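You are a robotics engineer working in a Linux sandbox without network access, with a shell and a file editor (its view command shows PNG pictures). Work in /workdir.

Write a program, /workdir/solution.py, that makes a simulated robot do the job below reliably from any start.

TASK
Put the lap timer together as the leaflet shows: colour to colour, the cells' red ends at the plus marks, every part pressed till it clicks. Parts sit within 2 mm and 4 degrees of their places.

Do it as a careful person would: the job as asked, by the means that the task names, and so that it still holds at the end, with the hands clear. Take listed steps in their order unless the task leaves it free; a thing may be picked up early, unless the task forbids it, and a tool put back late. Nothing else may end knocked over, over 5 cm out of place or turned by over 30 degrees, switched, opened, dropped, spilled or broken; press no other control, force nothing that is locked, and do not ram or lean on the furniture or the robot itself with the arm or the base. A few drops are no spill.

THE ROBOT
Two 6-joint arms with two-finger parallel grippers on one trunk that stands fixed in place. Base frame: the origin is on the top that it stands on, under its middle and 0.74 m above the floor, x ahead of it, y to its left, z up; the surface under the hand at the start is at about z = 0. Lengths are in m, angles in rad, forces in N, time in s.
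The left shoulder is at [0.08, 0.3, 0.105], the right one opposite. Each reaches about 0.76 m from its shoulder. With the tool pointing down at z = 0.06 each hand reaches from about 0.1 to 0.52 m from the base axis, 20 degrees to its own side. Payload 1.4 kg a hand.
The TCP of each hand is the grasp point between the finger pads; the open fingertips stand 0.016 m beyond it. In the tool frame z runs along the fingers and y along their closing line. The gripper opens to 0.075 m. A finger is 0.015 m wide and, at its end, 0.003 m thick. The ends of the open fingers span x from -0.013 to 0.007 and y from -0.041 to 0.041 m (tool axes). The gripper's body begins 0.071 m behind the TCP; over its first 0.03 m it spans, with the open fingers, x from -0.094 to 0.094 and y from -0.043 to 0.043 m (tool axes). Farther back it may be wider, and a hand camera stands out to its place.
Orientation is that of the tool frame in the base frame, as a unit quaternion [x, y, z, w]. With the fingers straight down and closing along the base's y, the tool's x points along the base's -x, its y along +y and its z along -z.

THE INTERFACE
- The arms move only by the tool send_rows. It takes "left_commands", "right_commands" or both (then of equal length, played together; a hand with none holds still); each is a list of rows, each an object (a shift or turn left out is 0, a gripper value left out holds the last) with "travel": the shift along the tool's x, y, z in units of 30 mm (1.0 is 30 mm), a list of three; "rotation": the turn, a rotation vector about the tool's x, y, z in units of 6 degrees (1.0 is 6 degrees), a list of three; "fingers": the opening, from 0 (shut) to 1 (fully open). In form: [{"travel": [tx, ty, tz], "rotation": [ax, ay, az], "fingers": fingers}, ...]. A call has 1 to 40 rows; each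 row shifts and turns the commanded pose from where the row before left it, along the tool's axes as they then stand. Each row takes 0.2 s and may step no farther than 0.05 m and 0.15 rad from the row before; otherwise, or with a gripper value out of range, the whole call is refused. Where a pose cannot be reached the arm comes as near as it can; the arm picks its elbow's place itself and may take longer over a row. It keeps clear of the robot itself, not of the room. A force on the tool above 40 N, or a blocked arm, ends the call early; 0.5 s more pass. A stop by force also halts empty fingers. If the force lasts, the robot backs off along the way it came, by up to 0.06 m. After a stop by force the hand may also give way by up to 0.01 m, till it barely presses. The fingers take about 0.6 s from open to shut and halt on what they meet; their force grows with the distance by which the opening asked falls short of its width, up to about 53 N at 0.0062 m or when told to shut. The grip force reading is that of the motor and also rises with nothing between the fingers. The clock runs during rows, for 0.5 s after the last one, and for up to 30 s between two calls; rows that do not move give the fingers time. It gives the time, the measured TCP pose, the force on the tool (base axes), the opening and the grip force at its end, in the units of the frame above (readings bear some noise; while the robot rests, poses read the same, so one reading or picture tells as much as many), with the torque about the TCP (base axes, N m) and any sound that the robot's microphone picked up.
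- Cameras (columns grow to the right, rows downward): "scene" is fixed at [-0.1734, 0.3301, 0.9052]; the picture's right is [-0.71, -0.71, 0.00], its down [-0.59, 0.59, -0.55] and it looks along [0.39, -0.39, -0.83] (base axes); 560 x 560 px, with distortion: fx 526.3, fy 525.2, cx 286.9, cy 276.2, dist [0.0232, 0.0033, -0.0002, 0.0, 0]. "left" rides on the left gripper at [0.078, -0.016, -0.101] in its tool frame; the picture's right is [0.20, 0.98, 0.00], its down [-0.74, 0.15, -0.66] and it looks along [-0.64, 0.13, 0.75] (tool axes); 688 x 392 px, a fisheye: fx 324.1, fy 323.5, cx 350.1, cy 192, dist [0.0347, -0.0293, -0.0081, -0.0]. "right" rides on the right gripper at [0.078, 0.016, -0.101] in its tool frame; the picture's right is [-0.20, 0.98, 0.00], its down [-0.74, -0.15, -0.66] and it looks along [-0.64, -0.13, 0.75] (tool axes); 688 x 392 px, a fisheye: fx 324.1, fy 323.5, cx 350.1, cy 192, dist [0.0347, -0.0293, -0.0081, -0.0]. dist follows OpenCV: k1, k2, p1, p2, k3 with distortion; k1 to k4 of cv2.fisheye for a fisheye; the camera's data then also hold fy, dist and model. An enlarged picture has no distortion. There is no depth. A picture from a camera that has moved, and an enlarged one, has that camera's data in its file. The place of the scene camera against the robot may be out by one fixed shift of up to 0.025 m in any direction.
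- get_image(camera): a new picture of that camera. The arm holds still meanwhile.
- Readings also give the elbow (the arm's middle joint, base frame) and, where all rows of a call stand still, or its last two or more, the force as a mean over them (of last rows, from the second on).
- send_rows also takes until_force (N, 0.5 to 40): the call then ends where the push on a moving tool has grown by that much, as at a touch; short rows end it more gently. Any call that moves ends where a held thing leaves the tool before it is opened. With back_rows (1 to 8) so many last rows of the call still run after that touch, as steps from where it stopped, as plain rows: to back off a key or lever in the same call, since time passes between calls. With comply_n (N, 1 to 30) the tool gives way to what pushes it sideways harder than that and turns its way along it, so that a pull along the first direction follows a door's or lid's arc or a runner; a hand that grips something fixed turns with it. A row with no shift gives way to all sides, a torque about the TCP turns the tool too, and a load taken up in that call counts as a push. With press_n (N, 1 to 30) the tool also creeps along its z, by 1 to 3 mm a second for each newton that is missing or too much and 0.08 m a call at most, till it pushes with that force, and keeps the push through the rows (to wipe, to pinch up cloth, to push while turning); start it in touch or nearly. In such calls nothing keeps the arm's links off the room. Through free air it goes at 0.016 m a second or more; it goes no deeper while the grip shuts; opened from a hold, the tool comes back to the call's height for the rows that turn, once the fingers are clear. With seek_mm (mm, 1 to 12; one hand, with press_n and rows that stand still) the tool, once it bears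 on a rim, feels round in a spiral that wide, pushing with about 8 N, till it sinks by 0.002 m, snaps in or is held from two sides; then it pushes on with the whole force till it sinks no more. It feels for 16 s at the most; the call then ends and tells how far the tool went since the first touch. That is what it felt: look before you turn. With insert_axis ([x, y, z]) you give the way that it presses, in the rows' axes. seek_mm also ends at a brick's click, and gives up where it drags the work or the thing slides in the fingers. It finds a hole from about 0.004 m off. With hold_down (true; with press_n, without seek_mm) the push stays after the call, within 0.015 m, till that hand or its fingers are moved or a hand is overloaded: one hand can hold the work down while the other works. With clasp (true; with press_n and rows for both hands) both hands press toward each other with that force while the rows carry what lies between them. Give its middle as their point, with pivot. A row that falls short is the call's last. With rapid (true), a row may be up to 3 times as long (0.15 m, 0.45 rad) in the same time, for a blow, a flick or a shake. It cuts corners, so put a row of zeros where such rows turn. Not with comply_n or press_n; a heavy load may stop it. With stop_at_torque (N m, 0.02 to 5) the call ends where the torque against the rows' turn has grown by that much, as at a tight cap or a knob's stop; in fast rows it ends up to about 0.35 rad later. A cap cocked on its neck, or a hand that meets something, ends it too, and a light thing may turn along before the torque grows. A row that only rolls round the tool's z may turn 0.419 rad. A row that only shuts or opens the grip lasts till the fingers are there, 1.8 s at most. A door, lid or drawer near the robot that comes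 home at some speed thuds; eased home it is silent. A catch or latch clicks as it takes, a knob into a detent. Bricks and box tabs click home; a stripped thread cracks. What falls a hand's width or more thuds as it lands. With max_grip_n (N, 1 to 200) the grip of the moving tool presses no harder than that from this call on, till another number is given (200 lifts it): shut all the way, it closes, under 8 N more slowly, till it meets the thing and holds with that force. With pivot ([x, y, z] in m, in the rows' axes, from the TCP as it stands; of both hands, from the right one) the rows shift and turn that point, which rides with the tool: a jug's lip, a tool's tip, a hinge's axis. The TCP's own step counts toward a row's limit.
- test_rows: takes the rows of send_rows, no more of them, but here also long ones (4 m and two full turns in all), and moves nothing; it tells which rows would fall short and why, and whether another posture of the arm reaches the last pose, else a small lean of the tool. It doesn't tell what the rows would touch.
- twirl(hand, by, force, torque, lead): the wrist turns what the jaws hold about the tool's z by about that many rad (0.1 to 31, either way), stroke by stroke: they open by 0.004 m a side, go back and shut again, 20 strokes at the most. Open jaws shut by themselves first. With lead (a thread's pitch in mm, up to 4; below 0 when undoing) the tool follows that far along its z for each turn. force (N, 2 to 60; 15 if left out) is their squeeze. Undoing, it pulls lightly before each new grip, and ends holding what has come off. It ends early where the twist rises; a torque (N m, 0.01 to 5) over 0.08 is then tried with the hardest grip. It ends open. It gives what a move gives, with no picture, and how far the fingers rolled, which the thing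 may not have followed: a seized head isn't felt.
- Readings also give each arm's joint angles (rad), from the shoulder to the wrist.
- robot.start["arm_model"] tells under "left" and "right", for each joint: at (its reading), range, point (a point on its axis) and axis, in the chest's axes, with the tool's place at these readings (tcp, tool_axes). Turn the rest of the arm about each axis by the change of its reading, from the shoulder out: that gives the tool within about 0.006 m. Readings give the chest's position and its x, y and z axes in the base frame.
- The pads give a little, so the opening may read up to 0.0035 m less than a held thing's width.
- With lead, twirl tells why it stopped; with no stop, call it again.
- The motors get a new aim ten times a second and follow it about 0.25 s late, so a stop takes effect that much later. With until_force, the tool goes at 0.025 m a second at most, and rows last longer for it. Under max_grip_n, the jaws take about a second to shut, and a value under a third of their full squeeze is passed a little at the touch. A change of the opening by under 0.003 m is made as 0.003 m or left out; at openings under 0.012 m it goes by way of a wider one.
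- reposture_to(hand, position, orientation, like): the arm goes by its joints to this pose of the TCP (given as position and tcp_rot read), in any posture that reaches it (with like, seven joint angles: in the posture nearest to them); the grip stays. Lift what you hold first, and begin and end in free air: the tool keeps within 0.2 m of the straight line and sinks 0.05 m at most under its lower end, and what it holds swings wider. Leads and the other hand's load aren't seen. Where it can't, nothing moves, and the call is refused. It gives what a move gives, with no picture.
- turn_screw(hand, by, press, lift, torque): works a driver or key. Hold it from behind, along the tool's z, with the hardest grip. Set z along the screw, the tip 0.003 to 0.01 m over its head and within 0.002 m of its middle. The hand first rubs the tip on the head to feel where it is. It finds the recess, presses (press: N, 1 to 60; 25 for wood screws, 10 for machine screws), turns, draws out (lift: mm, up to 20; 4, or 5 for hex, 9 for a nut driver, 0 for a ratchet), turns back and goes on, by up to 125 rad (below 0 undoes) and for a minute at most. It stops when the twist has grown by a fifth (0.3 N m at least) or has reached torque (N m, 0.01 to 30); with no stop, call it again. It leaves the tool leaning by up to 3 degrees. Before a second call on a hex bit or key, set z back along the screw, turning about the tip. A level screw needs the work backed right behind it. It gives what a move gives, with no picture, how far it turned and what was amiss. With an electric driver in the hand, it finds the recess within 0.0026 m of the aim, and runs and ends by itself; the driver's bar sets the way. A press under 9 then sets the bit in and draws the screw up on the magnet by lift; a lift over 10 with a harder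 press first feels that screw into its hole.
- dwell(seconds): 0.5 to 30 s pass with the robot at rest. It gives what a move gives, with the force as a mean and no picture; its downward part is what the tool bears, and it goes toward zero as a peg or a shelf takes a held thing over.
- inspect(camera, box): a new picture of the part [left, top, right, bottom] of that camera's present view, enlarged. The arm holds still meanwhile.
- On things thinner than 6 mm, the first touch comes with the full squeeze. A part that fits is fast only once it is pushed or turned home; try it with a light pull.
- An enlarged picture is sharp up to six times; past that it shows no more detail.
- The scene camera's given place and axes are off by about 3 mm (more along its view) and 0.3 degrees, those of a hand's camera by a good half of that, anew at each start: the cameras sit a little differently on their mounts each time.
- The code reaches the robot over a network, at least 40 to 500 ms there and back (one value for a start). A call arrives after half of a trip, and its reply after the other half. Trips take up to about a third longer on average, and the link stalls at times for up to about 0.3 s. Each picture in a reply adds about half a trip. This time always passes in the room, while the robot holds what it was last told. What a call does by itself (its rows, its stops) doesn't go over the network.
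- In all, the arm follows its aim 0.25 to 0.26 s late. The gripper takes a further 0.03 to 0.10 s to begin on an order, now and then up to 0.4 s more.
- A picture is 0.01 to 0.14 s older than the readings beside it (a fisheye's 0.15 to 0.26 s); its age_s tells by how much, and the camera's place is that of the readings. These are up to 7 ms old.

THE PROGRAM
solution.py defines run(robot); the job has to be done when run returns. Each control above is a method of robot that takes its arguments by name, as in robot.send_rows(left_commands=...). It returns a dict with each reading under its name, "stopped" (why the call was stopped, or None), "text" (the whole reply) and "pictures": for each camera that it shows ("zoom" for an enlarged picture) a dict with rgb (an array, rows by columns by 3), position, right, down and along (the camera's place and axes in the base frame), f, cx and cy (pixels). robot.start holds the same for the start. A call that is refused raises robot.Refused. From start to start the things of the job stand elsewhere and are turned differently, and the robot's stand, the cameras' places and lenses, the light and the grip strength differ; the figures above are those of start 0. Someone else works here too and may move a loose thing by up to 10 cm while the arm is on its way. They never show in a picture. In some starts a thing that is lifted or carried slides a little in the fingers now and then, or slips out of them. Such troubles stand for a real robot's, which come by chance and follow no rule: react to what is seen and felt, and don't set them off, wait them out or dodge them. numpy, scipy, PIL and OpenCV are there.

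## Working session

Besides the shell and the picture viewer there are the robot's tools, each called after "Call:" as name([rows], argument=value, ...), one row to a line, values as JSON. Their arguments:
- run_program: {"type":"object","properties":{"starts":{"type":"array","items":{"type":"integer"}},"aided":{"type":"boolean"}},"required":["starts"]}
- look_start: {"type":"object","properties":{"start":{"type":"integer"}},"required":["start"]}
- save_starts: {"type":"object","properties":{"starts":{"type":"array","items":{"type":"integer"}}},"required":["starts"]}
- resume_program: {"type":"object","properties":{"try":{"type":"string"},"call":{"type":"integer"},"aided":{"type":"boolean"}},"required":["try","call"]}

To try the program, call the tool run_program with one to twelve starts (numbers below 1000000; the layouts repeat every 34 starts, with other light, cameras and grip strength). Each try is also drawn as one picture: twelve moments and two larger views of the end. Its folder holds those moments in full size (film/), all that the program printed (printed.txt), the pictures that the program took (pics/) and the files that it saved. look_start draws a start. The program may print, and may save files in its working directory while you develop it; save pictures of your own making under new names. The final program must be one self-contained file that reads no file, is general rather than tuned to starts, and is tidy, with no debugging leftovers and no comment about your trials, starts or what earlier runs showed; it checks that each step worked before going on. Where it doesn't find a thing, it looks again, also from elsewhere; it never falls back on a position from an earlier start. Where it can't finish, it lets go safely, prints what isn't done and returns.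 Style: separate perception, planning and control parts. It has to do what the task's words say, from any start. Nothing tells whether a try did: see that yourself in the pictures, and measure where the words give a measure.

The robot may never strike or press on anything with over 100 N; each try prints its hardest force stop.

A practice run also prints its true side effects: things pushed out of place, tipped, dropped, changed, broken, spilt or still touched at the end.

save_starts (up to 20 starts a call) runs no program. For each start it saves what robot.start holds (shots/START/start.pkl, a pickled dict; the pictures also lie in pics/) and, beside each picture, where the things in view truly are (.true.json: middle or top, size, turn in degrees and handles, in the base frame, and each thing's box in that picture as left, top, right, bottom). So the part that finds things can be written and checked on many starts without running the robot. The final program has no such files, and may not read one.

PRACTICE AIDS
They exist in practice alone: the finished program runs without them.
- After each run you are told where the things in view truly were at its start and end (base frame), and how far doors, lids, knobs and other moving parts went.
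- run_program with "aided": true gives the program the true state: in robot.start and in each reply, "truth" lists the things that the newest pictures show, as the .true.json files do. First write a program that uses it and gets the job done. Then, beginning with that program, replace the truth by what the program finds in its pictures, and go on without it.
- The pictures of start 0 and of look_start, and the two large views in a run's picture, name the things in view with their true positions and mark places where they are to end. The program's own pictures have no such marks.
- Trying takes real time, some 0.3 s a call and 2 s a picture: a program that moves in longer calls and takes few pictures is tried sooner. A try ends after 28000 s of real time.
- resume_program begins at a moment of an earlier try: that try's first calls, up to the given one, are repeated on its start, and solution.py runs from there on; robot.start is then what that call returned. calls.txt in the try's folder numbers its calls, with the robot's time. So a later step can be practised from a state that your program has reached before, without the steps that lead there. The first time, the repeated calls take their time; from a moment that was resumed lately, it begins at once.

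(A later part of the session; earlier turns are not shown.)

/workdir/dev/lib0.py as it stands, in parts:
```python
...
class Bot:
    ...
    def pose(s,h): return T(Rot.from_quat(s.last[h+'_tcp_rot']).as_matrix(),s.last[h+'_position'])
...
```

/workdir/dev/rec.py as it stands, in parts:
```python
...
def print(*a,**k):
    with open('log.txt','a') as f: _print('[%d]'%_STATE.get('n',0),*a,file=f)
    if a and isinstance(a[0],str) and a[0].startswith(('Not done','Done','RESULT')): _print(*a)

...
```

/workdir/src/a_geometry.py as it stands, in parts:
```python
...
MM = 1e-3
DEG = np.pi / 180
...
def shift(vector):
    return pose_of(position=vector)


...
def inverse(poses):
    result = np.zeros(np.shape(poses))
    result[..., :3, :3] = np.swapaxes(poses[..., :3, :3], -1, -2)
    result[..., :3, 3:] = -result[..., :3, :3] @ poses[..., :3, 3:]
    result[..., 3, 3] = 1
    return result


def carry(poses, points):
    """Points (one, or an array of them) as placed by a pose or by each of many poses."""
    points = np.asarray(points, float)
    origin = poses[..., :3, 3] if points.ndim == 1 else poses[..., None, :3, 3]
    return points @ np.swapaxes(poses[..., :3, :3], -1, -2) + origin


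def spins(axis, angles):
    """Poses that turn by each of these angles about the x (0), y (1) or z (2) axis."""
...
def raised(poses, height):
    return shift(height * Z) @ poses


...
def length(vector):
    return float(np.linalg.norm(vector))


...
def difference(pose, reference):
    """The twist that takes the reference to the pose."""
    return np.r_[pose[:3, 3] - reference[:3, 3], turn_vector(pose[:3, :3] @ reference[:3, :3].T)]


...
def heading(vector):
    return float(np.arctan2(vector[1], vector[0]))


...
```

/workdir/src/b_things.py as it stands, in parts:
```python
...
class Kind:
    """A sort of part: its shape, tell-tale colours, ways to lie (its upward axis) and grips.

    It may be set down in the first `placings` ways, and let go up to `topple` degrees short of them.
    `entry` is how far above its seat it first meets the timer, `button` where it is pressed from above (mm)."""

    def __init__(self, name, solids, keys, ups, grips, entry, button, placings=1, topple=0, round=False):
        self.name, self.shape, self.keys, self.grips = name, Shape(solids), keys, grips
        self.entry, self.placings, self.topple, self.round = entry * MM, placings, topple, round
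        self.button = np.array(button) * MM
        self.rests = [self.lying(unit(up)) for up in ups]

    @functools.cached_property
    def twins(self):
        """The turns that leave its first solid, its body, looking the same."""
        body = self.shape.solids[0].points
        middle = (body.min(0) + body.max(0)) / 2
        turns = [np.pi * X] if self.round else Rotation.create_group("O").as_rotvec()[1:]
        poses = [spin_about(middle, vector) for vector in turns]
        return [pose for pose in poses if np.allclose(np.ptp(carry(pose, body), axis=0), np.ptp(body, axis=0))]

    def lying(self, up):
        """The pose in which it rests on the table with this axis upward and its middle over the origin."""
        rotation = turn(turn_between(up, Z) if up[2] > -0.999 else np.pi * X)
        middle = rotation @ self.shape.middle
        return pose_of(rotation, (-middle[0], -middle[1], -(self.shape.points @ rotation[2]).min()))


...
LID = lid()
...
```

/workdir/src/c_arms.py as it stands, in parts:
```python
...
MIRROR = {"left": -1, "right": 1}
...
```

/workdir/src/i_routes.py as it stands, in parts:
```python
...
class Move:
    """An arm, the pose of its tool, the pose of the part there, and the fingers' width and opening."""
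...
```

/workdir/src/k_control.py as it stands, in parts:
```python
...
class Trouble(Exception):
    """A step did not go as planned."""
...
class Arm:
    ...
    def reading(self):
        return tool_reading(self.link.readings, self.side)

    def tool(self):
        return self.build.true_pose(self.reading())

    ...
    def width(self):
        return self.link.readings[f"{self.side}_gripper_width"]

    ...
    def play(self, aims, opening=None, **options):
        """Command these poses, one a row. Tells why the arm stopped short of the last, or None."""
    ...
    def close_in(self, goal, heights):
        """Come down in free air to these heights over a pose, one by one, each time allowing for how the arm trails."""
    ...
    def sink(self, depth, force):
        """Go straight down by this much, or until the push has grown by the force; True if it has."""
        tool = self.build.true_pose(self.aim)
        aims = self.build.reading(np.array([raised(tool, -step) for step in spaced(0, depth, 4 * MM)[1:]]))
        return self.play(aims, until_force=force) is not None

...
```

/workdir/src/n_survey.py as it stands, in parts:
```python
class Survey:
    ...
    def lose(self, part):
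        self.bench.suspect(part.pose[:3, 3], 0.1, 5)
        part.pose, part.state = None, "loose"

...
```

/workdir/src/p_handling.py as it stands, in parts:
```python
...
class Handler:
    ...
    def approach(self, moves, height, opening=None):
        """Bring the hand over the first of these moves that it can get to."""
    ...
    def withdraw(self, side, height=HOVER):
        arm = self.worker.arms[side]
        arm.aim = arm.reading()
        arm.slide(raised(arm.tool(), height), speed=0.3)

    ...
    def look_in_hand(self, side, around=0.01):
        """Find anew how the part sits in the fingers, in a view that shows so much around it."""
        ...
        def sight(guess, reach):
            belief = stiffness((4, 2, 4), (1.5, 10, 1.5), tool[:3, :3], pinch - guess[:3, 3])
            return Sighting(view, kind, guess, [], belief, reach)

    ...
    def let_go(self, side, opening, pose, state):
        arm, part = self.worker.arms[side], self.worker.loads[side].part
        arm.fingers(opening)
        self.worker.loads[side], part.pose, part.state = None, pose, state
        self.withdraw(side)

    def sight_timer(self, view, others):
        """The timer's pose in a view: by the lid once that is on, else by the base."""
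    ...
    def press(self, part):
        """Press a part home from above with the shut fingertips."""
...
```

```bash
cd /workdir && cat src/p_handling.py src/z_job.py; cat dev/rec.py dev/xj.py dev/x_common.py dev/sh.py dev/eng.py build.py
```

```text
# ======================================================================================
# Handling the parts
# ======================================================================================

class Blocked(Trouble):
    """No grip can take a part where it lies."""


class Handler:
    """Takes parts, sets them down, and seats them."""

    TOUCH, PRESS = 6, 25  # N

    def __init__(self, worker, survey):
        self.worker, self.survey, self.bench = worker, survey, worker.bench

    def spaces(self, *left_out):
        terrain = Terrain(self.bench.things(*left_out) + STANDS, self.bench.table)
        return [self.worker.space(side, terrain) for side in MIRROR]

    def route(self, part, aside=False):
        return Route(self.spaces(part), self.bench, part, None if aside else self.bench.base @ part.seat)

    def approach(self, moves, height, opening=None):
        """Bring the hand over the first of these moves that it can get to."""
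        worker, spaces = self.worker, dict(zip(MIRROR, self.spaces()))
        for move in moves:
            hover = spaces[move.side].clear_above(move.tool, height, move.width if opening is None else opening,
                                                  worker.load_probes(move.side))
            if hover is not None:
                try:
                    worker.go(move.side, worker.arms[move.side].build.joints(hover), opening)
                    return move
                except NoWay:
                    continue
        raise NoWay("the hand can't be brought there")

    def clear_round(self, part):
        """Move one of a part's neighbours out of the way, if may be one that alone keeps the fingers from it."""
        def hindrance(other):
            freed = Route(self.spaces(part, other), self.bench, part, self.bench.base @ part.seat).takings(part.pose)
            return not freed, distance(other)

        def distance(other):
            return length(carry(other.pose, other.kind.shape.middle) - part.pose[:3, 3]) - other.kind.shape.radius

        near = [other for other in self.bench.parts if other is not part and other.state == "loose"
                and other.pose is not None and distance(other) < 0.08]
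        for other in sorted(near, key=hindrance):
            try:
                self.take(other, aside=True)
            except Blocked:
                continue
            return self.deliver(next(side for side, load in self.worker.loads.items() if load), aside=True)
        raise Trouble(f"nothing round the {part.kind.name} can be moved")

    def withdraw(self, side, height=HOVER):
        arm = self.worker.arms[side]
        arm.aim = arm.reading()
        arm.slide(raised(arm.tool(), height), speed=0.3)

    def take(self, part, aside=False):
        """Grip a loose part, lift it and see how it sits in the fingers."""
        move = self.hover_over(part, aside)
        arm = self.worker.arms[move.side]
        print("   take", part.kind.name, move.side, "cost %.1f" % move.cost, "tool", move.tool[:3, 3], move.tool[2, :3], "w", move.width, move.opening)
        arm.slide(raised(move.tool, HOVER), move.opening)
        arm.close_in(move.tool, (0.04, 0.032, 0.026))
        touched = arm.sink(0.026, self.TOUCH + 2)
        short = arm.tool()[2, 3] - move.tool[2, 3]
        print("   sank", touched, (difference(arm.tool(), move.tool) / np.repeat([MM, DEG], 3)).round(1))
        if short < 0.008:
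            arm.fingers(0)
        print("   width", arm.width())
        if short >= 0.008 or not -0.005 < arm.width() - move.width < 0.003:
            arm.fingers(move.opening)
            self.withdraw(move.side)
            raise Trouble(f"the fingers did not get round the {part.kind.name}")
        in_hand = inverse(arm.tool()) @ move.pose
        in_hand[1, 3] -= carry(in_hand @ inverse(move.pose) @ move.tool, PINCH)[1]
        self.worker.loads[move.side], part.state = Load(part, in_hand, move.width), "held"
        self.withdraw(move.side)
        self.look_in_hand(move.side)

    def hover_over(self, part, aside):
        """Get a hand over a loose part, and a fresh look at it; the move that takes it from there."""
        move = None
        for _ in range(5):
            moves = self.route(part, aside).takings(part.pose, move)
            if not moves:
                raise Blocked(f"no grip can take the {part.kind.name} where it lies")
            change = move and difference(moves[0].tool, move.tool)
            if move and moves[0].side == move.side and length(change[:3]) < 0.02 and length(change[3:]) < 0.3:
                return moves[0]
            move = self.approach(moves, HOVER, FULL_OPENING)
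            if not self.survey.examine(move.side, part):
                break
        raise Trouble(f"the {part.kind.name} is not where it was seen")

    def look_in_hand(self, side, around=0.01):
        """Find anew how the part sits in the fingers, in a view that shows so much around it."""
        arm, load = self.worker.arms[side], self.worker.loads[side]
        kind, tool = load.part.kind, arm.tool()
        pose, pinch = tool @ load.in_hand, carry(tool, PINCH)
        view = self.worker.view(side, carry(pose, kind.shape.middle), kind.shape.radius + around)

        def sight(guess, reach):
            belief = stiffness((4, 2, 4), (1.5, 10, 1.5), tool[:3, :3], pinch - guess[:3, 3])
            return Sighting(view, kind, guess, [], belief, reach)

        sightings = [sight(spin_about(pinch, angle * DEG * tool[:3, 1]) @ pose, 0.004) for angle in (0, -12, 12)]
        best = max(sightings, key=lambda sighting: sighting.merit)
        sightings += [sight(best.pose @ twin, 0.002) for twin in kind.twins]
        best = max(sightings, key=lambda sighting: sighting.merit)
        print("   in hand", [round(s.merit) for s in sightings], "q%.2f f%.2f" % (best.fit.quality, best.fill), (difference(inverse(tool) @ best.pose, load.in_hand) / np.repeat([MM, DEG], 3)).round(1))
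        if best.fit.quality < 0.5 or best.fill < 0.55:
            raise Trouble(f"the {kind.name} can't be made out in the fingers")
        load.in_hand = inverse(tool) @ best.pose
        return view

    def deliver(self, side, aside=False):
        """Seat the held part if its grip allows that, else set it down for a better one."""
        load = self.worker.loads[side]
        route, grip = self.route(load.part, aside), inverse(load.in_hand)
        try:
            self.seat(self.approach(route.seatings(side, grip, load.width), load.part.kind.entry + 0.012))
        except NoWay:
            self.set_down(self.approach(route.leavings(side, grip, load.width), 0.03))

    def set_down(self, move):
        arm, load = self.worker.arms[move.side], self.worker.loads[move.side]
        print("   set down", move.side, "cost %.1f" % move.cost, "tool", move.tool[:3, 3], move.tool[2, :3], "up", move.pose[2, :3])
        self.look_in_hand(move.side)
        lowest = carry(arm.tool() @ load.in_hand, load.part.kind.shape.points)[:, 2].min()
        touched = arm.sink(lowest + 0.008, self.TOUCH)
        print("   sank", touched, carry(arm.tool() @ load.in_hand, load.part.kind.shape.points)[:, 2].min() / MM, arm.force())
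        self.let_go(move.side, move.opening, move.pose, "loose")

    def let_go(self, side, opening, pose, state):
        arm, part = self.worker.arms[side], self.worker.loads[side].part
        arm.fingers(opening)
        self.worker.loads[side], part.pose, part.state = None, pose, state
        self.withdraw(side)

    def sight_timer(self, view, others):
        """The timer's pose in a view: by the lid once that is on, else by the base."""
        lid = next(part for part in self.bench.parts if part.kind is LID)
        shape, offset = (LID.shape, lid.seat) if lid.state == "seated" else (BASE, np.eye(4))
        guess, others = self.bench.base @ offset, self.bench.things(BASE, lid) + others
        fit = Fit([view], shape, guess, stiffness((8, 8, 4), (1, 1, 3)), 24, others=others, count=1200)
        print("   timer", round(fit.quality, 2), fit.count, (difference(fit.pose, guess) / np.repeat([MM, DEG], 3)).round(1), (np.sqrt(np.diag(fit.covariance)) / np.repeat([MM, DEG], 3)).round(2))
        if fit.quality < 0.4 or fit.count < 60:
            raise Trouble("the timer can't be made out")
        return fit.pose @ inverse(offset)

    def seat(self, move):
        side, link = move.side, self.worker.link
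        arm, load = self.worker.arms[side], self.worker.loads[side]
        part, entry = load.part, load.part.kind.entry
        print("   seat", part.kind.name, side, "cost %.1f" % move.cost, "tool", move.tool[:3, 3], move.tool[2, :3], "w", move.width, move.opening)
        for stage in range(3):
            view = self.look_in_hand(side, 0.045)
            held = arm.tool() @ load.in_hand
            seat = self.sight_timer(view, [(part.kind.shape, held)]) @ part.seat
            if part.kind.round:
                seat = seat @ spins(2, heading((seat[:3, :3].T @ held[:3, :3])[:, 0]))
            goal, error = seat @ inverse(load.in_hand), difference(held, raised(seat, entry + 0.012))
            print("   off by", (error / np.repeat([MM, DEG], 3)).round(1))
            if length(error[:2]) < 0.003 and error[2] < 0.01 and length(error[3:]) < 3 * DEG:
                break
            arm.close_in(goal, [entry + 0.012])
        arm.close_in(goal, entry + np.array([0.009, 0.006, 0.004, 0.002]))
        print("   above", (difference(arm.tool(), raised(goal, entry)) / np.repeat([MM, DEG], 3)).round(1))
        gap = entry + 0.002
        clicks = link.clicks
        touched = arm.sink(gap + 0.006, self.TOUCH)
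        print("   touch", touched, (difference(arm.tool(), goal) / np.repeat([MM, DEG], 3)).round(1), link.clicks - clicks)
        if arm.tool()[2, 3] - goal[2, 3] > part.kind.entry - 0.002:
            axis = arm.tool()[:3, :3].T @ -Z
            arm.play([arm.aim] * 2, press_n=10, seek_mm=4, insert_axis=axis.tolist())
            arm.aim = arm.reading()
            print("   seek", (difference(arm.tool(), goal) / np.repeat([MM, DEG], 3)).round(1), link.clicks - clicks)
        if link.clicks == clicks and -goal[2, 2] > 0.9:
            for force in (6, 9, 12, 16, 20, 25):
                touched = arm.sink(0.03, force)
                print("   press", force, touched, (difference(arm.tool(), goal) / np.repeat([MM, DEG], 3)).round(1), link.clicks - clicks)
                if link.clicks > clicks:
                    break
        self.let_go(side, move.opening, self.bench.base @ part.seat, "seated" if link.clicks > clicks else "placed")

    def press(self, part):
        """Press a part home from above with the shut fingertips."""
        link, point = self.worker.link, carry(part.pose, part.kind.button)
        tools = shift(point + 2 * MM * Z) @ spin(np.pi * X) @ spins(2, evenly(24)) @ shift(-FINGERTIP)
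        costs = np.array([hold_costs(space, tools, np.zeros(len(tools)))[0] for space in self.spaces()])
        move = self.approach([Move(list(MIRROR)[a], tools[t], part.pose, 0, 0, costs[a, t]) for a, t in cheapest(costs)],
                             0.03, 0.0)
        arm = self.worker.arms[move.side]
        goal = self.sight_timer(self.worker.view(move.side, point, 0.08), []) @ inverse(self.bench.base) @ move.tool
        arm.close_in(goal, (0.022, 0.018, 0.015))
        clicks = link.clicks
        for force in (6, 9, 12, 16, 20, 25):
            touched = arm.sink(0.04, force)
            print("   press", force, touched, (difference(arm.tool(), goal) / np.repeat([MM, DEG], 3)).round(1), link.clicks - clicks)
            if link.clicks > clicks:
                break
        self.withdraw(move.side)
        part.state = "seated"


# ======================================================================================
# The job
# ======================================================================================

class Job:
    def __init__(self, robot):
        self.bench = Bench()
        self.worker = Worker(robot, self.bench)
        self.survey = Survey(self.worker)
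        self.handler = Handler(self.worker, self.survey)
        self.troubles = dict.fromkeys(self.bench.parts, 0)

    def next_part(self):
        for load in filter(None, self.worker.loads.values()):
            return load.part
        for step in self.bench.steps:
            waiting = [part for part in step if part.state != "seated"]
            if waiting:
                return min(waiting, key=lambda part: (part.state == "loose", self.troubles[part]))
        return None

    def advance(self, part):
        if part.state == "held":
            self.handler.deliver(next(side for side, load in self.worker.loads.items() if load))
        elif part.state == "placed":
            self.handler.press(part)
        elif part.pose is None:
            self.survey.search(part)
        else:
            try:
                self.handler.take(part)
            except Blocked:
                self.handler.clear_round(part)

    def assemble(self):
        while part := self.next_part():
            try:
                self.advance(part)
            except Trouble as trouble:
                print("Trouble:", trouble)
                self.troubles[part] += 1
                if self.troubles[part] > 2:
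                    return


def run(robot):
    job = Job(robot)
    job.survey.begin()
    job.assemble()
# executed in the namespace of the program: records views, prints calls
import pickle as _pk,time as _time,os as _os,json as _json
_LOG=[];_STATE={}
import re as _re,builtins as _b
_print=_b.print
def print(*a,**k):
    with open('log.txt','a') as f: _print('[%d]'%_STATE.get('n',0),*a,file=f)
    if a and isinstance(a[0],str) and a[0].startswith(('Not done','Done','RESULT')): _print(*a)

def _clean(r): return {k:v for k,v in r.items() if k not in('pictures','truth','arm_model','text')}
def _shp(s):
    return s
_call=Link.call
def _rec_call(self,control,**a):
    r=_call(self,control,**a);_STATE['n']=_STATE.get('n',0)+1;_STATE['last']=r
    extra=[l for l in r['text'].splitlines() if not l.startswith(('time_s','left_','right_','chest','left joints','right joints','truth','every row','head pan','{','[',' ')) and control not in('inspect','get_image')]
    extra=[e.replace('the force on the tool changed by as much as was asked','FORCE').split('; the commanded pose now')[0] for e in extra];extra=[e for e in extra if not (e.endswith('FORCE') and len(extra)==1)]
    if extra: print('   %s: %s'%(control,' | '.join(_re.sub(r'(, \d+){3,}','..',e)[:200] for e in extra[:4])))
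    return r
Link.call=_rec_call
_view=Worker.view
def _rec_view(self,name,middle,radius):
    v=_view(self,name,middle,radius);r=_STATE['last'];p=r['pictures']['zoom']
    v.n=_STATE['n']
    rec=dict(n=v.n,name=name,p={k:x for k,x in p.items() if k!='rgb'},readings=_clean(self.link.readings),values=self.rig.values.copy(),truth=r.get('truth'),middle=np.array(middle),radius=radius,
      tag=_STATE.get('tag'),base=self.bench.base,table=self.bench.table,fixtures={n:self.bench.fixtures[globals()[n]] for n in('LEAFLET','PEG_BLOCK','CELL_REST') if globals()[n] in self.bench.fixtures},
      parts=[(q.pose,q.state) for q in self.bench.parts],loads={s:l and (self.bench.parts.index(l.part),l.in_hand,l.width) for s,l in self.loads.items()})
    with open('views.pkl','ab') as f: _pk.dump(rec,f)
    return v
Worker.view=_rec_view
def save_start(robot):
    _pk.dump({k:v for k,v in robot.start.items()},open('start.pkl','wb'))

_NAMED={}
def _named():
    if not _NAMED:
        for n in('BASE','LEAFLET','PEG_BLOCK','CELL_REST'): _NAMED[n]=globals()[n]
        for k in SMALL_KINDS+[LID]: _NAMED[k.name]=k;_NAMED[k.name+' shape']=k.shape
    return _NAMED
def checkpoint(job,robot):
    ids={id(v):k for k,v in _named().items()};ids[id(robot)]='robot'
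    class P(_pk.Pickler):
        def persistent_id(s,o): return ids.get(id(o)) or ('class:'+o.__name__ if isinstance(o,type) and globals().get(o.__name__) is o and o.__module__==Bench.__module__ else None)
    _os.makedirs('ck',exist_ok=True)
    with open('ck/%d.pkl'%_STATE['n'],'wb') as f: P(f).dump((job,_pk.load(open('start.pkl','rb'))))
def restore(path,robot):
    class U(_pk.Unpickler):
        def persistent_load(s,k): return robot if k=='robot' else globals()[k[6:]] if k.startswith('class:') else _named()[k]
    job,start=U(open(path,'rb')).load();_pk.dump(start,open('start.pkl','wb'));_STATE['n']=int(_os.path.basename(path)[:-4]);return job
_adv=Job.advance
def _advance(self,part):
    checkpoint(self,self.worker.link.robot);_STATE['tag']=part.kind.name+' '+part.state
    print('==',part.kind.name,part.state,'t %.0f cpu %.0f'%(self.worker.link.readings['time_s'],_time.process_time()))
    if STOP(self,part): raise KeyboardInterrupt
    return _adv(self,part)
Job.advance=_advance
_take_in=Survey.take_in
def _ti(self,view,*k):
    a=set(self.bench.missing());r=_take_in(self,view,*k);b=set(self.bench.missing())
    if a!=b: print('   found',[(p.kind.name,(carry(p.pose,p.kind.shape.middle)*1e3).round().tolist()) for p in a-b],'lost',[p.kind.name for p in b-a])
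    return r
Survey.take_in=_ti
STOP=lambda job,part: False
RESUME=None
if _os.path.exists('/workdir/dev/opts.py'): exec(open('/workdir/dev/opts.py').read())
def run(robot):
    import traceback
    try:
        if RESUME: job=restore(RESUME,robot)
        else:
            save_start(robot);job=Job(robot);job.survey.begin()
        job.assemble()
    except KeyboardInterrupt: pass
    except Exception: print('RESULT crash',traceback.format_exc()[-1500:])
    print('RESULT',[p.kind.name for p in job.bench.parts if p.state!='seated'],'troubles',sum(job.troubles.values()),'cpu %.0f'%_time.process_time())
exec(open('/workdir/dev/rec.py').read())
np.set_printoptions(suppress=True,linewidth=160,precision=3)
def tpose(t): return flat_pose(*t['centre'][:2],t['yaw']*DEG)
def tfind(name):
    return [t for t in _STATE['last'].get('truth') or [] if t['name']==name]
# show recorded views with the recorded state drawn: sh.py run n1 n2 ... [size]
exec(open('/workdir/dev/eng.py').read())
args=sys.argv[1:];size=600;plain='plain' in args;args=[a for a in args if a!='plain']
if args[-1].startswith('s'): size=int(args.pop()[1:])
ims=[];R=None
for a in args:
    if 'start' in a: R=Replay(a);continue
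    i=R.find(int(a));[R.view(j) for j in range(max(0,i-8),i)];w=R.worker(i);v=R.view(i,w=w);s=size/v.size[0];im=canvas(v,s)
    if not plain:
        for sh,p in w.bench.things(): draw(im,v,sh,p,s,others=[t for t in w.bench.things() if t[0] is not sh])
        for k,l in w.loads.items():
            if l: draw(im,v,l.part.kind.shape,w.arms[k].tool()@l.in_hand,s)
    ims.append(label(im,a+' '+v.name))
n=min(len(ims),max(1,1900//size));ims+=[ims[0]*0]*(-len(ims)%n)
cv2.imwrite('/workdir/v/sh.png',np.vstack([np.hstack(ims[k:k+n]) for k in range(0,len(ims),n)]))
import sys,glob,os,pickle,json,time
sys.path.insert(0,'/workdir')
for _f in sorted(glob.glob('/workdir/src/[a-y]_*.py')): exec(compile(open(_f).read(),_f,'exec'))
from mont import mont
np.set_printoptions(suppress=True,linewidth=160,precision=3)
def cam_of(p):
    R=np.array([p['right'],p['down'],p['along']]).T
    u,_,v=np.linalg.svd(R);return pose_of(u@v,p['position'])
def tcp_of(last,h): return pose_of(Rotation.from_quat(last[h+'_tcp_rot']).as_matrix(),last[h+'_position'])
def loadrun(d):
    d='/workdir/runs/'+d
    L=pickle.load(open(d+'/log.pkl','rb'));F=sorted(f for f in glob.glob(d+'/pics/*.png') if not os.path.basename(f).startswith('000'))
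    assert len(L)==len(F),(len(L),len(F))
    for l,f in zip(L,F): l['p']['rgb']=cv2.imread(f)[:,:,::-1].copy();l['file']=f
    return L
def gains_of(d,c): return white_balance(cv2.imread(f'/workdir/runs/{d}/pics/000_{c}.png')[:,:,::-1])
def canvas(view,s=1):
    im=np.clip(view.rgb*255,0,255).astype(np.uint8)[:,:,::-1].copy()
    return cv2.resize(im,None,fx=s,fy=s,interpolation=cv2.INTER_CUBIC) if s!=1 else im
def draw(im,view,shape,pose,s=1,col=None,others=(),count=400):
    o=Outline(view,shape,pose,others,count)
    if len(o.points)==0: return im
    px,_=o.place(pose);f,n,w=o.match(pose,3)
    for p,ww,cr in zip(px,w,o.crease):
        cv2.circle(im,tuple((((p+.5)*s-.5)*16).astype(int).tolist()),int(16*1.0),col or ((255,255,0) if ww>.3 else (255,0,255)),-1,cv2.LINE_AA,4)
    return im
class Replay:
    """Recorded views of a run."""
    def __init__(s,d):
        s.d=d=d if d.startswith('/') else '/workdir/runs/'+d;s.start=pickle.load(open(d+'/start.pkl','rb'));s.recs=[]
        with open(d+'/views.pkl','rb') as f:
            while True:
                try: s.recs.append(pickle.load(f))
                except EOFError: break
        s.files=sorted(glob.glob(d+'/pics/*_zoom.png'),key=lambda f:int(os.path.basename(f).split('_')[0]))
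        s.tints={c:[] for c in('scene','left','right')};s.layout=int(d.split('start')[-1])%34
    def worker(s,i,values=None):
        r=s.recs[i];b=Bench();w=Worker(s,b);w.link.readings=r['readings'];vv=(r['values'] if values is None else values).copy();w.rig.adopt(np.r_[vv[:34],vv[-3:]])
        b.base=r['base'];b.table=r['table'];b.fixtures={globals()[n]:p for n,p in r['fixtures'].items()}
        for q,(p,st) in zip(b.parts,r['parts']): q.pose,q.state=p,st
        w.loads={k:l and Load(b.parts[l[0]],*l[1:]) for k,l in r['loads'].items()}
        for a in w.arms.values(): a.aim=a.reading()
        return w
    def view(s,i,final=False,w=None):
        r=s.recs[i];w=w or s.worker(i,s.recs[-1]['values'] if final else None);p=dict(r['p']);p['rgb']=cv2.imread(s.files[i])[:,:,::-1].copy()
        v=View(p,w.rig.camera(r['name'],camera_pose(p)),s.tints[r['name']],w.own_parts(r['name']));v.n=r['n'];v.name=r['name'];return v
    def find(s,n): return [r['n'] for r in s.recs].index(n)
def label(im,t,y=16,sc=.55):
    cv2.putText(im,t,(3,y),0,sc,(0,0,0),4,cv2.LINE_AA);cv2.putText(im,t,(3,y),0,sc,(255,255,255),1,cv2.LINE_AA);return im
def small(im,n): return cv2.resize(im,(n,n),interpolation=cv2.INTER_AREA)
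import sys,glob
s=''.join(open(f).read().rstrip('\n')+'\n' for f in sorted(glob.glob('/workdir/src/[a-z]_*.py')))
for extra in sys.argv[1:]: s+='\n\n'+open(f'/workdir/dev/{extra}.py').read()
open('/workdir/solution.py','w').write(s);compile(s,'solution.py','exec');print(len(s.splitlines()),'lines')
```

```bash
cd /workdir && python dev/sh.py 016_start7 114 117 016_start1 107 115 016_start9 179 182 s600; cut -c1-200 runs/016_start11/log.txt | sed -n 8,60p
```

```text
[98]    found [('blue receiver', [193.0, 41.0, 10.0])] lost []
[98]    slab 0.54 (array([0.33 , 0.136]), 90.0)
[98]    slab 0.56 (array([ 0.206, -0.31 ]), 90.0)
[98] == red receiver loose t 271 cpu 97
[101]    examine red receiver [887, 886, 887, 592, 592, -34] q0.94 f0.92 [-1.4  2.7  2.7  0.9  0.5  0. ]
[101]    take red receiver right cost 4.1 tool [ 0.404 -0.005  0.02 ] [-0.643 -0.001 -0.766] w 0.034 0.048
[106]    sank False [-1.3  0.7 -1.2  0.   0.3 -0.2]
[107]    width 0.0329
[109]    in hand [569, 584, 221, 680, 387, 583, 421, 476, 358, 455] q0.92 f0.76 [ 17.5  -0.4 -16.2  -0.2 179.9   0.6]
[109] == red receiver held t 298 cpu 105
[112]    set down right cost 7.0 tool [ 0.103 -0.563  0.017] [-0.643  0.    -0.766] up [-1.  0.  0.]
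[113]    in hand [359, 358, 345, 249, 357, 357, 166, 239, 168, 241] q0.58 f0.68 [ 0.3 -0.3 -0.1 -0.1 -2.8 -0.3]
[114]    sank True 2.4474952146234537 [0.7 0.6 0.1]
[116] == red receiver loose t 322 cpu 109
[119]    examine red receiver [632, 945, 633, 632, 605, 945] q0.91 f0.96 [ -17.1   -6.5    0.9   89.  -155.6    0.1]
[122]    examine red receiver [842, 843, 841, 573, 588, 33] q0.90 f0.92 [-0.3 -2.5  0.6 -0.3 -0.9  0.5]
[122]    take red receiver right cost 4.1 tool [ 0.105 -0.56   0.021] [-0.645  0.013 -0.764] w 0.034 0.048
[127]    sank False [-0.4 -0.2  0.1 -0.1  0.1 -0.2]
[128]    width 0.0329
[130]    in hand [323, 263, 229, 373, 96, 321, 248, 181, 233, 182] q0.59 f0.69 [ 16.1  -0.9 -15.1   0.4 176.9  -0.6]
[130] == red receiver held t 350 cpu 118
[132]    set down right cost 6.9 tool [ 0.101 -0.563  0.02 ] [-0.5    0.    -0.866] up [-1.  0.  0.]
[133]    in hand [543, 316, 553, 438, 553, 546, 334, 294, 334, 216] q0.75 f0.75 [  -0.1    0.2   -0.1  140.9   -1.1 -111.8]
[134]    sank True 2.7048503816012244 [0.5 0.4 0.1]
[136] == red receiver loose t 363 cpu 122
[139]    examine red receiver [634, 945, 629, 634, 591, 959] q0.93 f0.96 [-17.9  -7.8   0.8 -89.3 154.6  -1.3]
[142]    examine red receiver [791, 818, 377, 543, 257, 77] q0.93 f0.91 [-1.5 -2.6  1.  -0.9  1.7  0.3]
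[142]    take red receiver right cost 4.4 tool [ 0.103 -0.562  0.022] [-0.65   0.013 -0.76 ] w 0.034 0.048
[147]    sank False [ 0.8 -0.1 -0.2  0.1  0.4 -0.1]
[148]    width 0.0329
[150]    in hand [305, 262, 232, 369, 95, 300, 248, 177, 247, 175] q0.59 f0.68 [ 16.7  -0.8 -15.7  -0.5 177.3  -1. ]
[150] == red receiver held t 391 cpu 132
[152]    set down right cost 7.0 tool [ 0.101 -0.563  0.021] [-0.5    0.    -0.866] up [-1.  0.  0.]
[153]    in hand [527, 321, 527, 404, 519, 527, 288, 252, 317, 239] q0.74 f0.74 [-0.3 -0.1  0.3 -0.   2.4 -0. ]
[154]    sank True 2.000096789341578 [-0.5  0.1  0.3]
[156] == red receiver loose t 404 cpu 135
[159]    examine red receiver [627, 995, 623, 627, 596, 970] q0.97 f0.96 [-20.3  -8.6   1.7 -89.8 155.8  -1.8]
[162]    examine red receiver [858, 859, 862, 603, 612, 852] q0.90 f0.92 [ 0.1 -2.6  0.1  0.2  0.5  0.3]
[162]    take red receiver right cost 4.1 tool [ 0.102 -0.563  0.022] [-0.645  0.013 -0.764] w 0.034 0.048
[167]    sank False [-0.7  0.6 -1.  -0.1 -0.1 -0.1]
[168]    width 0.0333
[170]    in hand [320, 257, 213, 357, 84, 319, 230, 169, 234, 177] q0.57 f0.69 [ 17.4  -0.7 -15.5  -0.2 176.9   0.1]
[170] == red receiver held t 433 cpu 147
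[172]    set down right cost 6.9 tool [ 0.101 -0.563  0.019] [-0.5    0.    -0.866] up [-1.  0.  0.]
[173]    in hand [519, 311, 540, 418, 546, 555, 346, 306, 332, 223] q0.75 f0.75 [-0.1 -0.1  0.1 -0.4  3.  -0.2]
[174]    sank True 2.435470665102331 [-0.1 -0.7  1.2]
[176] == red receiver loose t 446 cpu 150
[179]    examine red receiver [628, 967, 632, 638, 595, 968] q0.95 f0.96 [-18.8  -9.1   1.1 -88.8 155.3  -2. ]
[182]    examine red receiver [814, 820, 379, 550, 255, 247] q0.93 f0.91 [-0.8 -2.3  0.9 -0.3  1.6  0.3]
[182]    take red receiver right cost 4.4 tool [ 0.102 -0.563  0.022] [-0.649  0.013 -0.761] w 0.034 0.048
[187]    sank False [-0.3 -0.1 -0.1 -0.2 -0.  -0.1]
[188]    width 0.0329
[190]    in hand [322, 266, 214, 370, 99, 317, 239, 175, 228, 173] q0.58 f0.69 [ 17.2  -0.8 -14.6   0.5 177.    0.1]
```

View /workdir/v/sh.png

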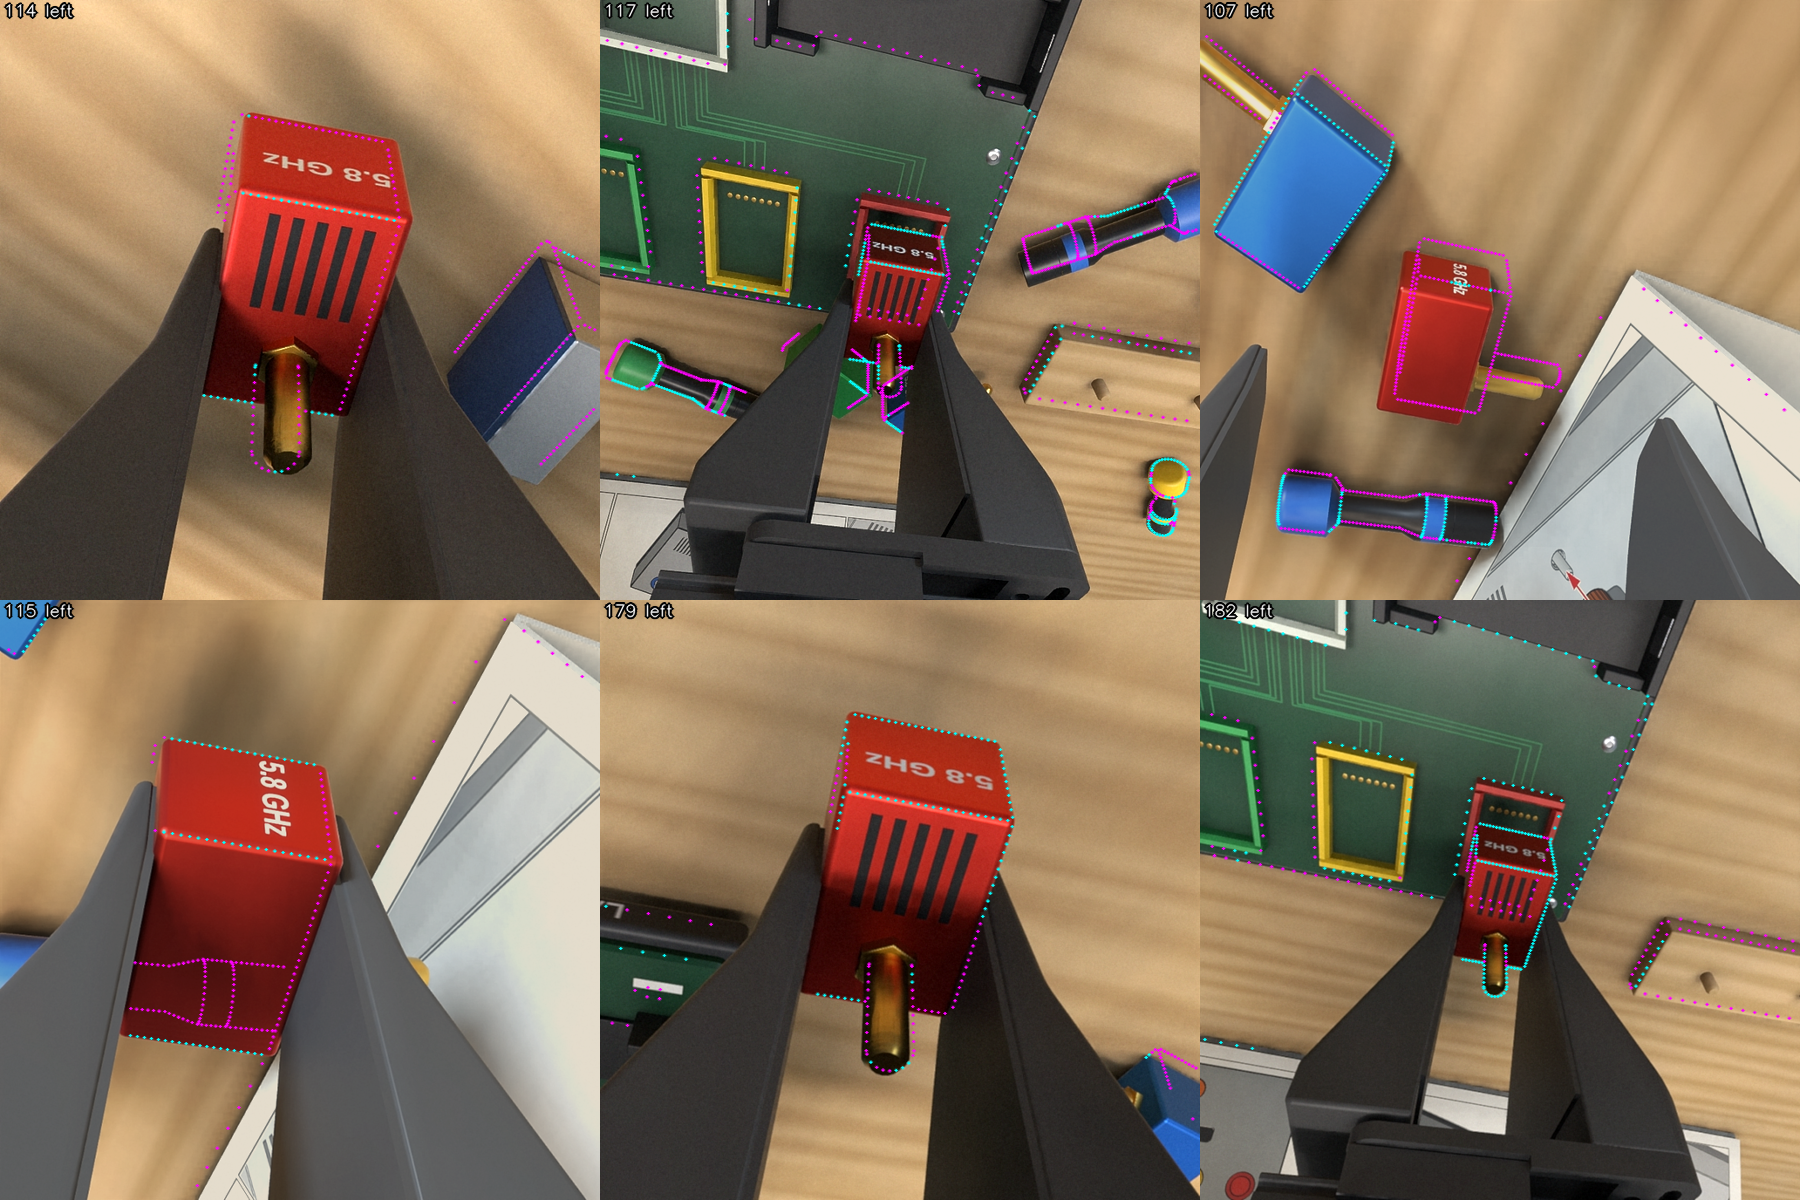

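```bash
cd /workdir && python - <<'EOF'
import re
p='src/b_things.py';s=open(p).read()
a=s.index('    @functools.cached_property\n    def twins');b=s.index('    def lying(self')
s=s[:a]+s[b:]
open(p,'w').write(s)

p='src/p_handling.py';s=open(p).read()
s=s.replace('''        sightings += [sight(best.pose @ twin, 0.002) for twin in kind.twins]
        best = max(sightings, key=lambda sighting: sighting.merit)
''','')
a=s.index('    def seat(self, move):');b=s.index('    def press(self, part):')
s=s[:a]+'''    def peek(self, move):
        """With the lid held to one side, look at the base that it will hide; the timer's pose."""
        side, worker = move.side, self.worker
        across = self.bench.base[:3, 1] * np.sign(self.bench.base[:3, 1] @ move.tool[:3, 1]) * MIRROR[side]
        self.approach([Move(side, shift(offset * across) @ move.tool, move.pose, move.width, move.opening, 0)
                       for offset in (-0.1, 0.12, -0.08, 0.1)], 0.06)
        held = worker.arms[side].tool() @ worker.loads[side].in_hand
        timer = self.sight_timer(worker.view(side, self.bench.base[:3, 3], 0.13), [(LID.shape, held)])
        self.approach([move], LID.entry + 0.012)
        return timer

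    def line_up(self, move):
        """Bring the held part right over its seat; the tool's pose at which it will be seated."""
        arm, load = self.worker.arms[move.side], self.worker.loads[move.side]
        part, entry = load.part, load.part.kind.entry
        timer = self.peek(move) if part.kind is LID else None
        for _ in range(4):
            view = self.look_in_hand(move.side, 0.045)
            held = arm.tool() @ load.in_hand
            if part.kind is not LID:
                timer = self.sight_timer(view, [(part.kind.shape, held)])
            seat = timer @ part.seat
            if part.kind.round:
                seat = seat @ spins(2, heading((seat[:3, :3].T @ held[:3, :3])[:, 0]))
            goal, error = seat @ inverse(load.in_hand), difference(held, raised(seat, entry + 0.012))
            print("   off by", (error / np.repeat([MM, DEG], 3)).round(1))
            if length(error[:2]) < 0.003 and error[2] < 0.01 and length(error[3:]) < 3 * DEG:
                return goal
            if length(error[:2]) > 0.003 or length(error[3:]) > 3 * DEG:
                arm.close_in(goal, [max(error[2], 0) + entry + 0.012])
            if error[2] > 0.01:
                arm.close_in(goal, [entry + 0.012])
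        raise Trouble(f"the {part.kind.name} can't be lined up with its seat")

    def seat(self, move):
        side, link = move.side, self.worker.link
        arm, load = self.worker.arms[side], self.worker.loads[side]
        part, entry = load.part, load.part.kind.entry
        print("   seat", part.kind.name, side, "cost %.1f" % move.cost, "tool", move.tool[:3, 3], move.tool[2, :3], "w", move.width, move.opening)
        goal = self.line_up(move)
        arm.close_in(goal, entry + np.array([0.009, 0.006, 0.004, 0.002]))
        print("   above", (difference(arm.tool(), raised(goal, entry)) / np.repeat([MM, DEG], 3)).round(1))
        gap = entry + 0.002
        clicks = link.clicks
        touched = arm.sink(gap + 0.006, self.TOUCH)
        print("   touch", touched, (difference(arm.tool(), goal) / np.repeat([MM, DEG], 3)).round(1), link.clicks - clicks)
        self.worker.view(side, carry(goal @ load.in_hand, part.kind.shape.middle), part.kind.shape.radius + 0.02)
        if link.clicks == clicks and arm.tool()[2, 3] - goal[2, 3] > part.kind.entry - 0.002:
            axis = arm.tool()[:3, :3].T @ -Z
            arm.play([arm.aim] * 2, press_n=10, seek_mm=4, insert_axis=axis.tolist())
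            arm.aim = arm.reading()
            print("   seek", (difference(arm.tool(), goal) / np.repeat([MM, DEG], 3)).round(1), link.clicks - clicks)
        if link.clicks == clicks:
            for force in (6, 9, 12, 16, 20, 25):
                touched = arm.sink(0.03, force)
                print("   press", force, touched, (difference(arm.tool(), goal) / np.repeat([MM, DEG], 3)).round(1), link.clicks - clicks)
                if link.clicks > clicks:
                    break
        self.let_go(side, move.opening, self.bench.base @ part.seat, "seated" if link.clicks > clicks else "placed")
        self.worker.view(side, carry(part.pose, part.kind.shape.middle), part.kind.shape.radius + 0.03)

    def recover(self):
        """After a trouble: note what has left the fingers, and get the hands up and clear."""
        for side, arm in self.worker.arms.items():
            load = self.worker.loads[side]
            if load and arm.width() < load.width - 0.006:
                load.part.pose, self.worker.loads[side] = arm.tool() @ load.in_hand, None
                self.survey.lose(load.part)
            if arm.tool()[2, 3] < 0.09:
                self.withdraw(side)

'''+s[b:]
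open(p,'w').write(s)

p='src/z_job.py';s=open(p).read()
s=s.replace('''                    return

''','''                    return
                self.handler.recover()

''')
open(p,'w').write(s)
EOF
python build.py x_common xj; cat dev/opts.py
```

```text
2240 lines
```

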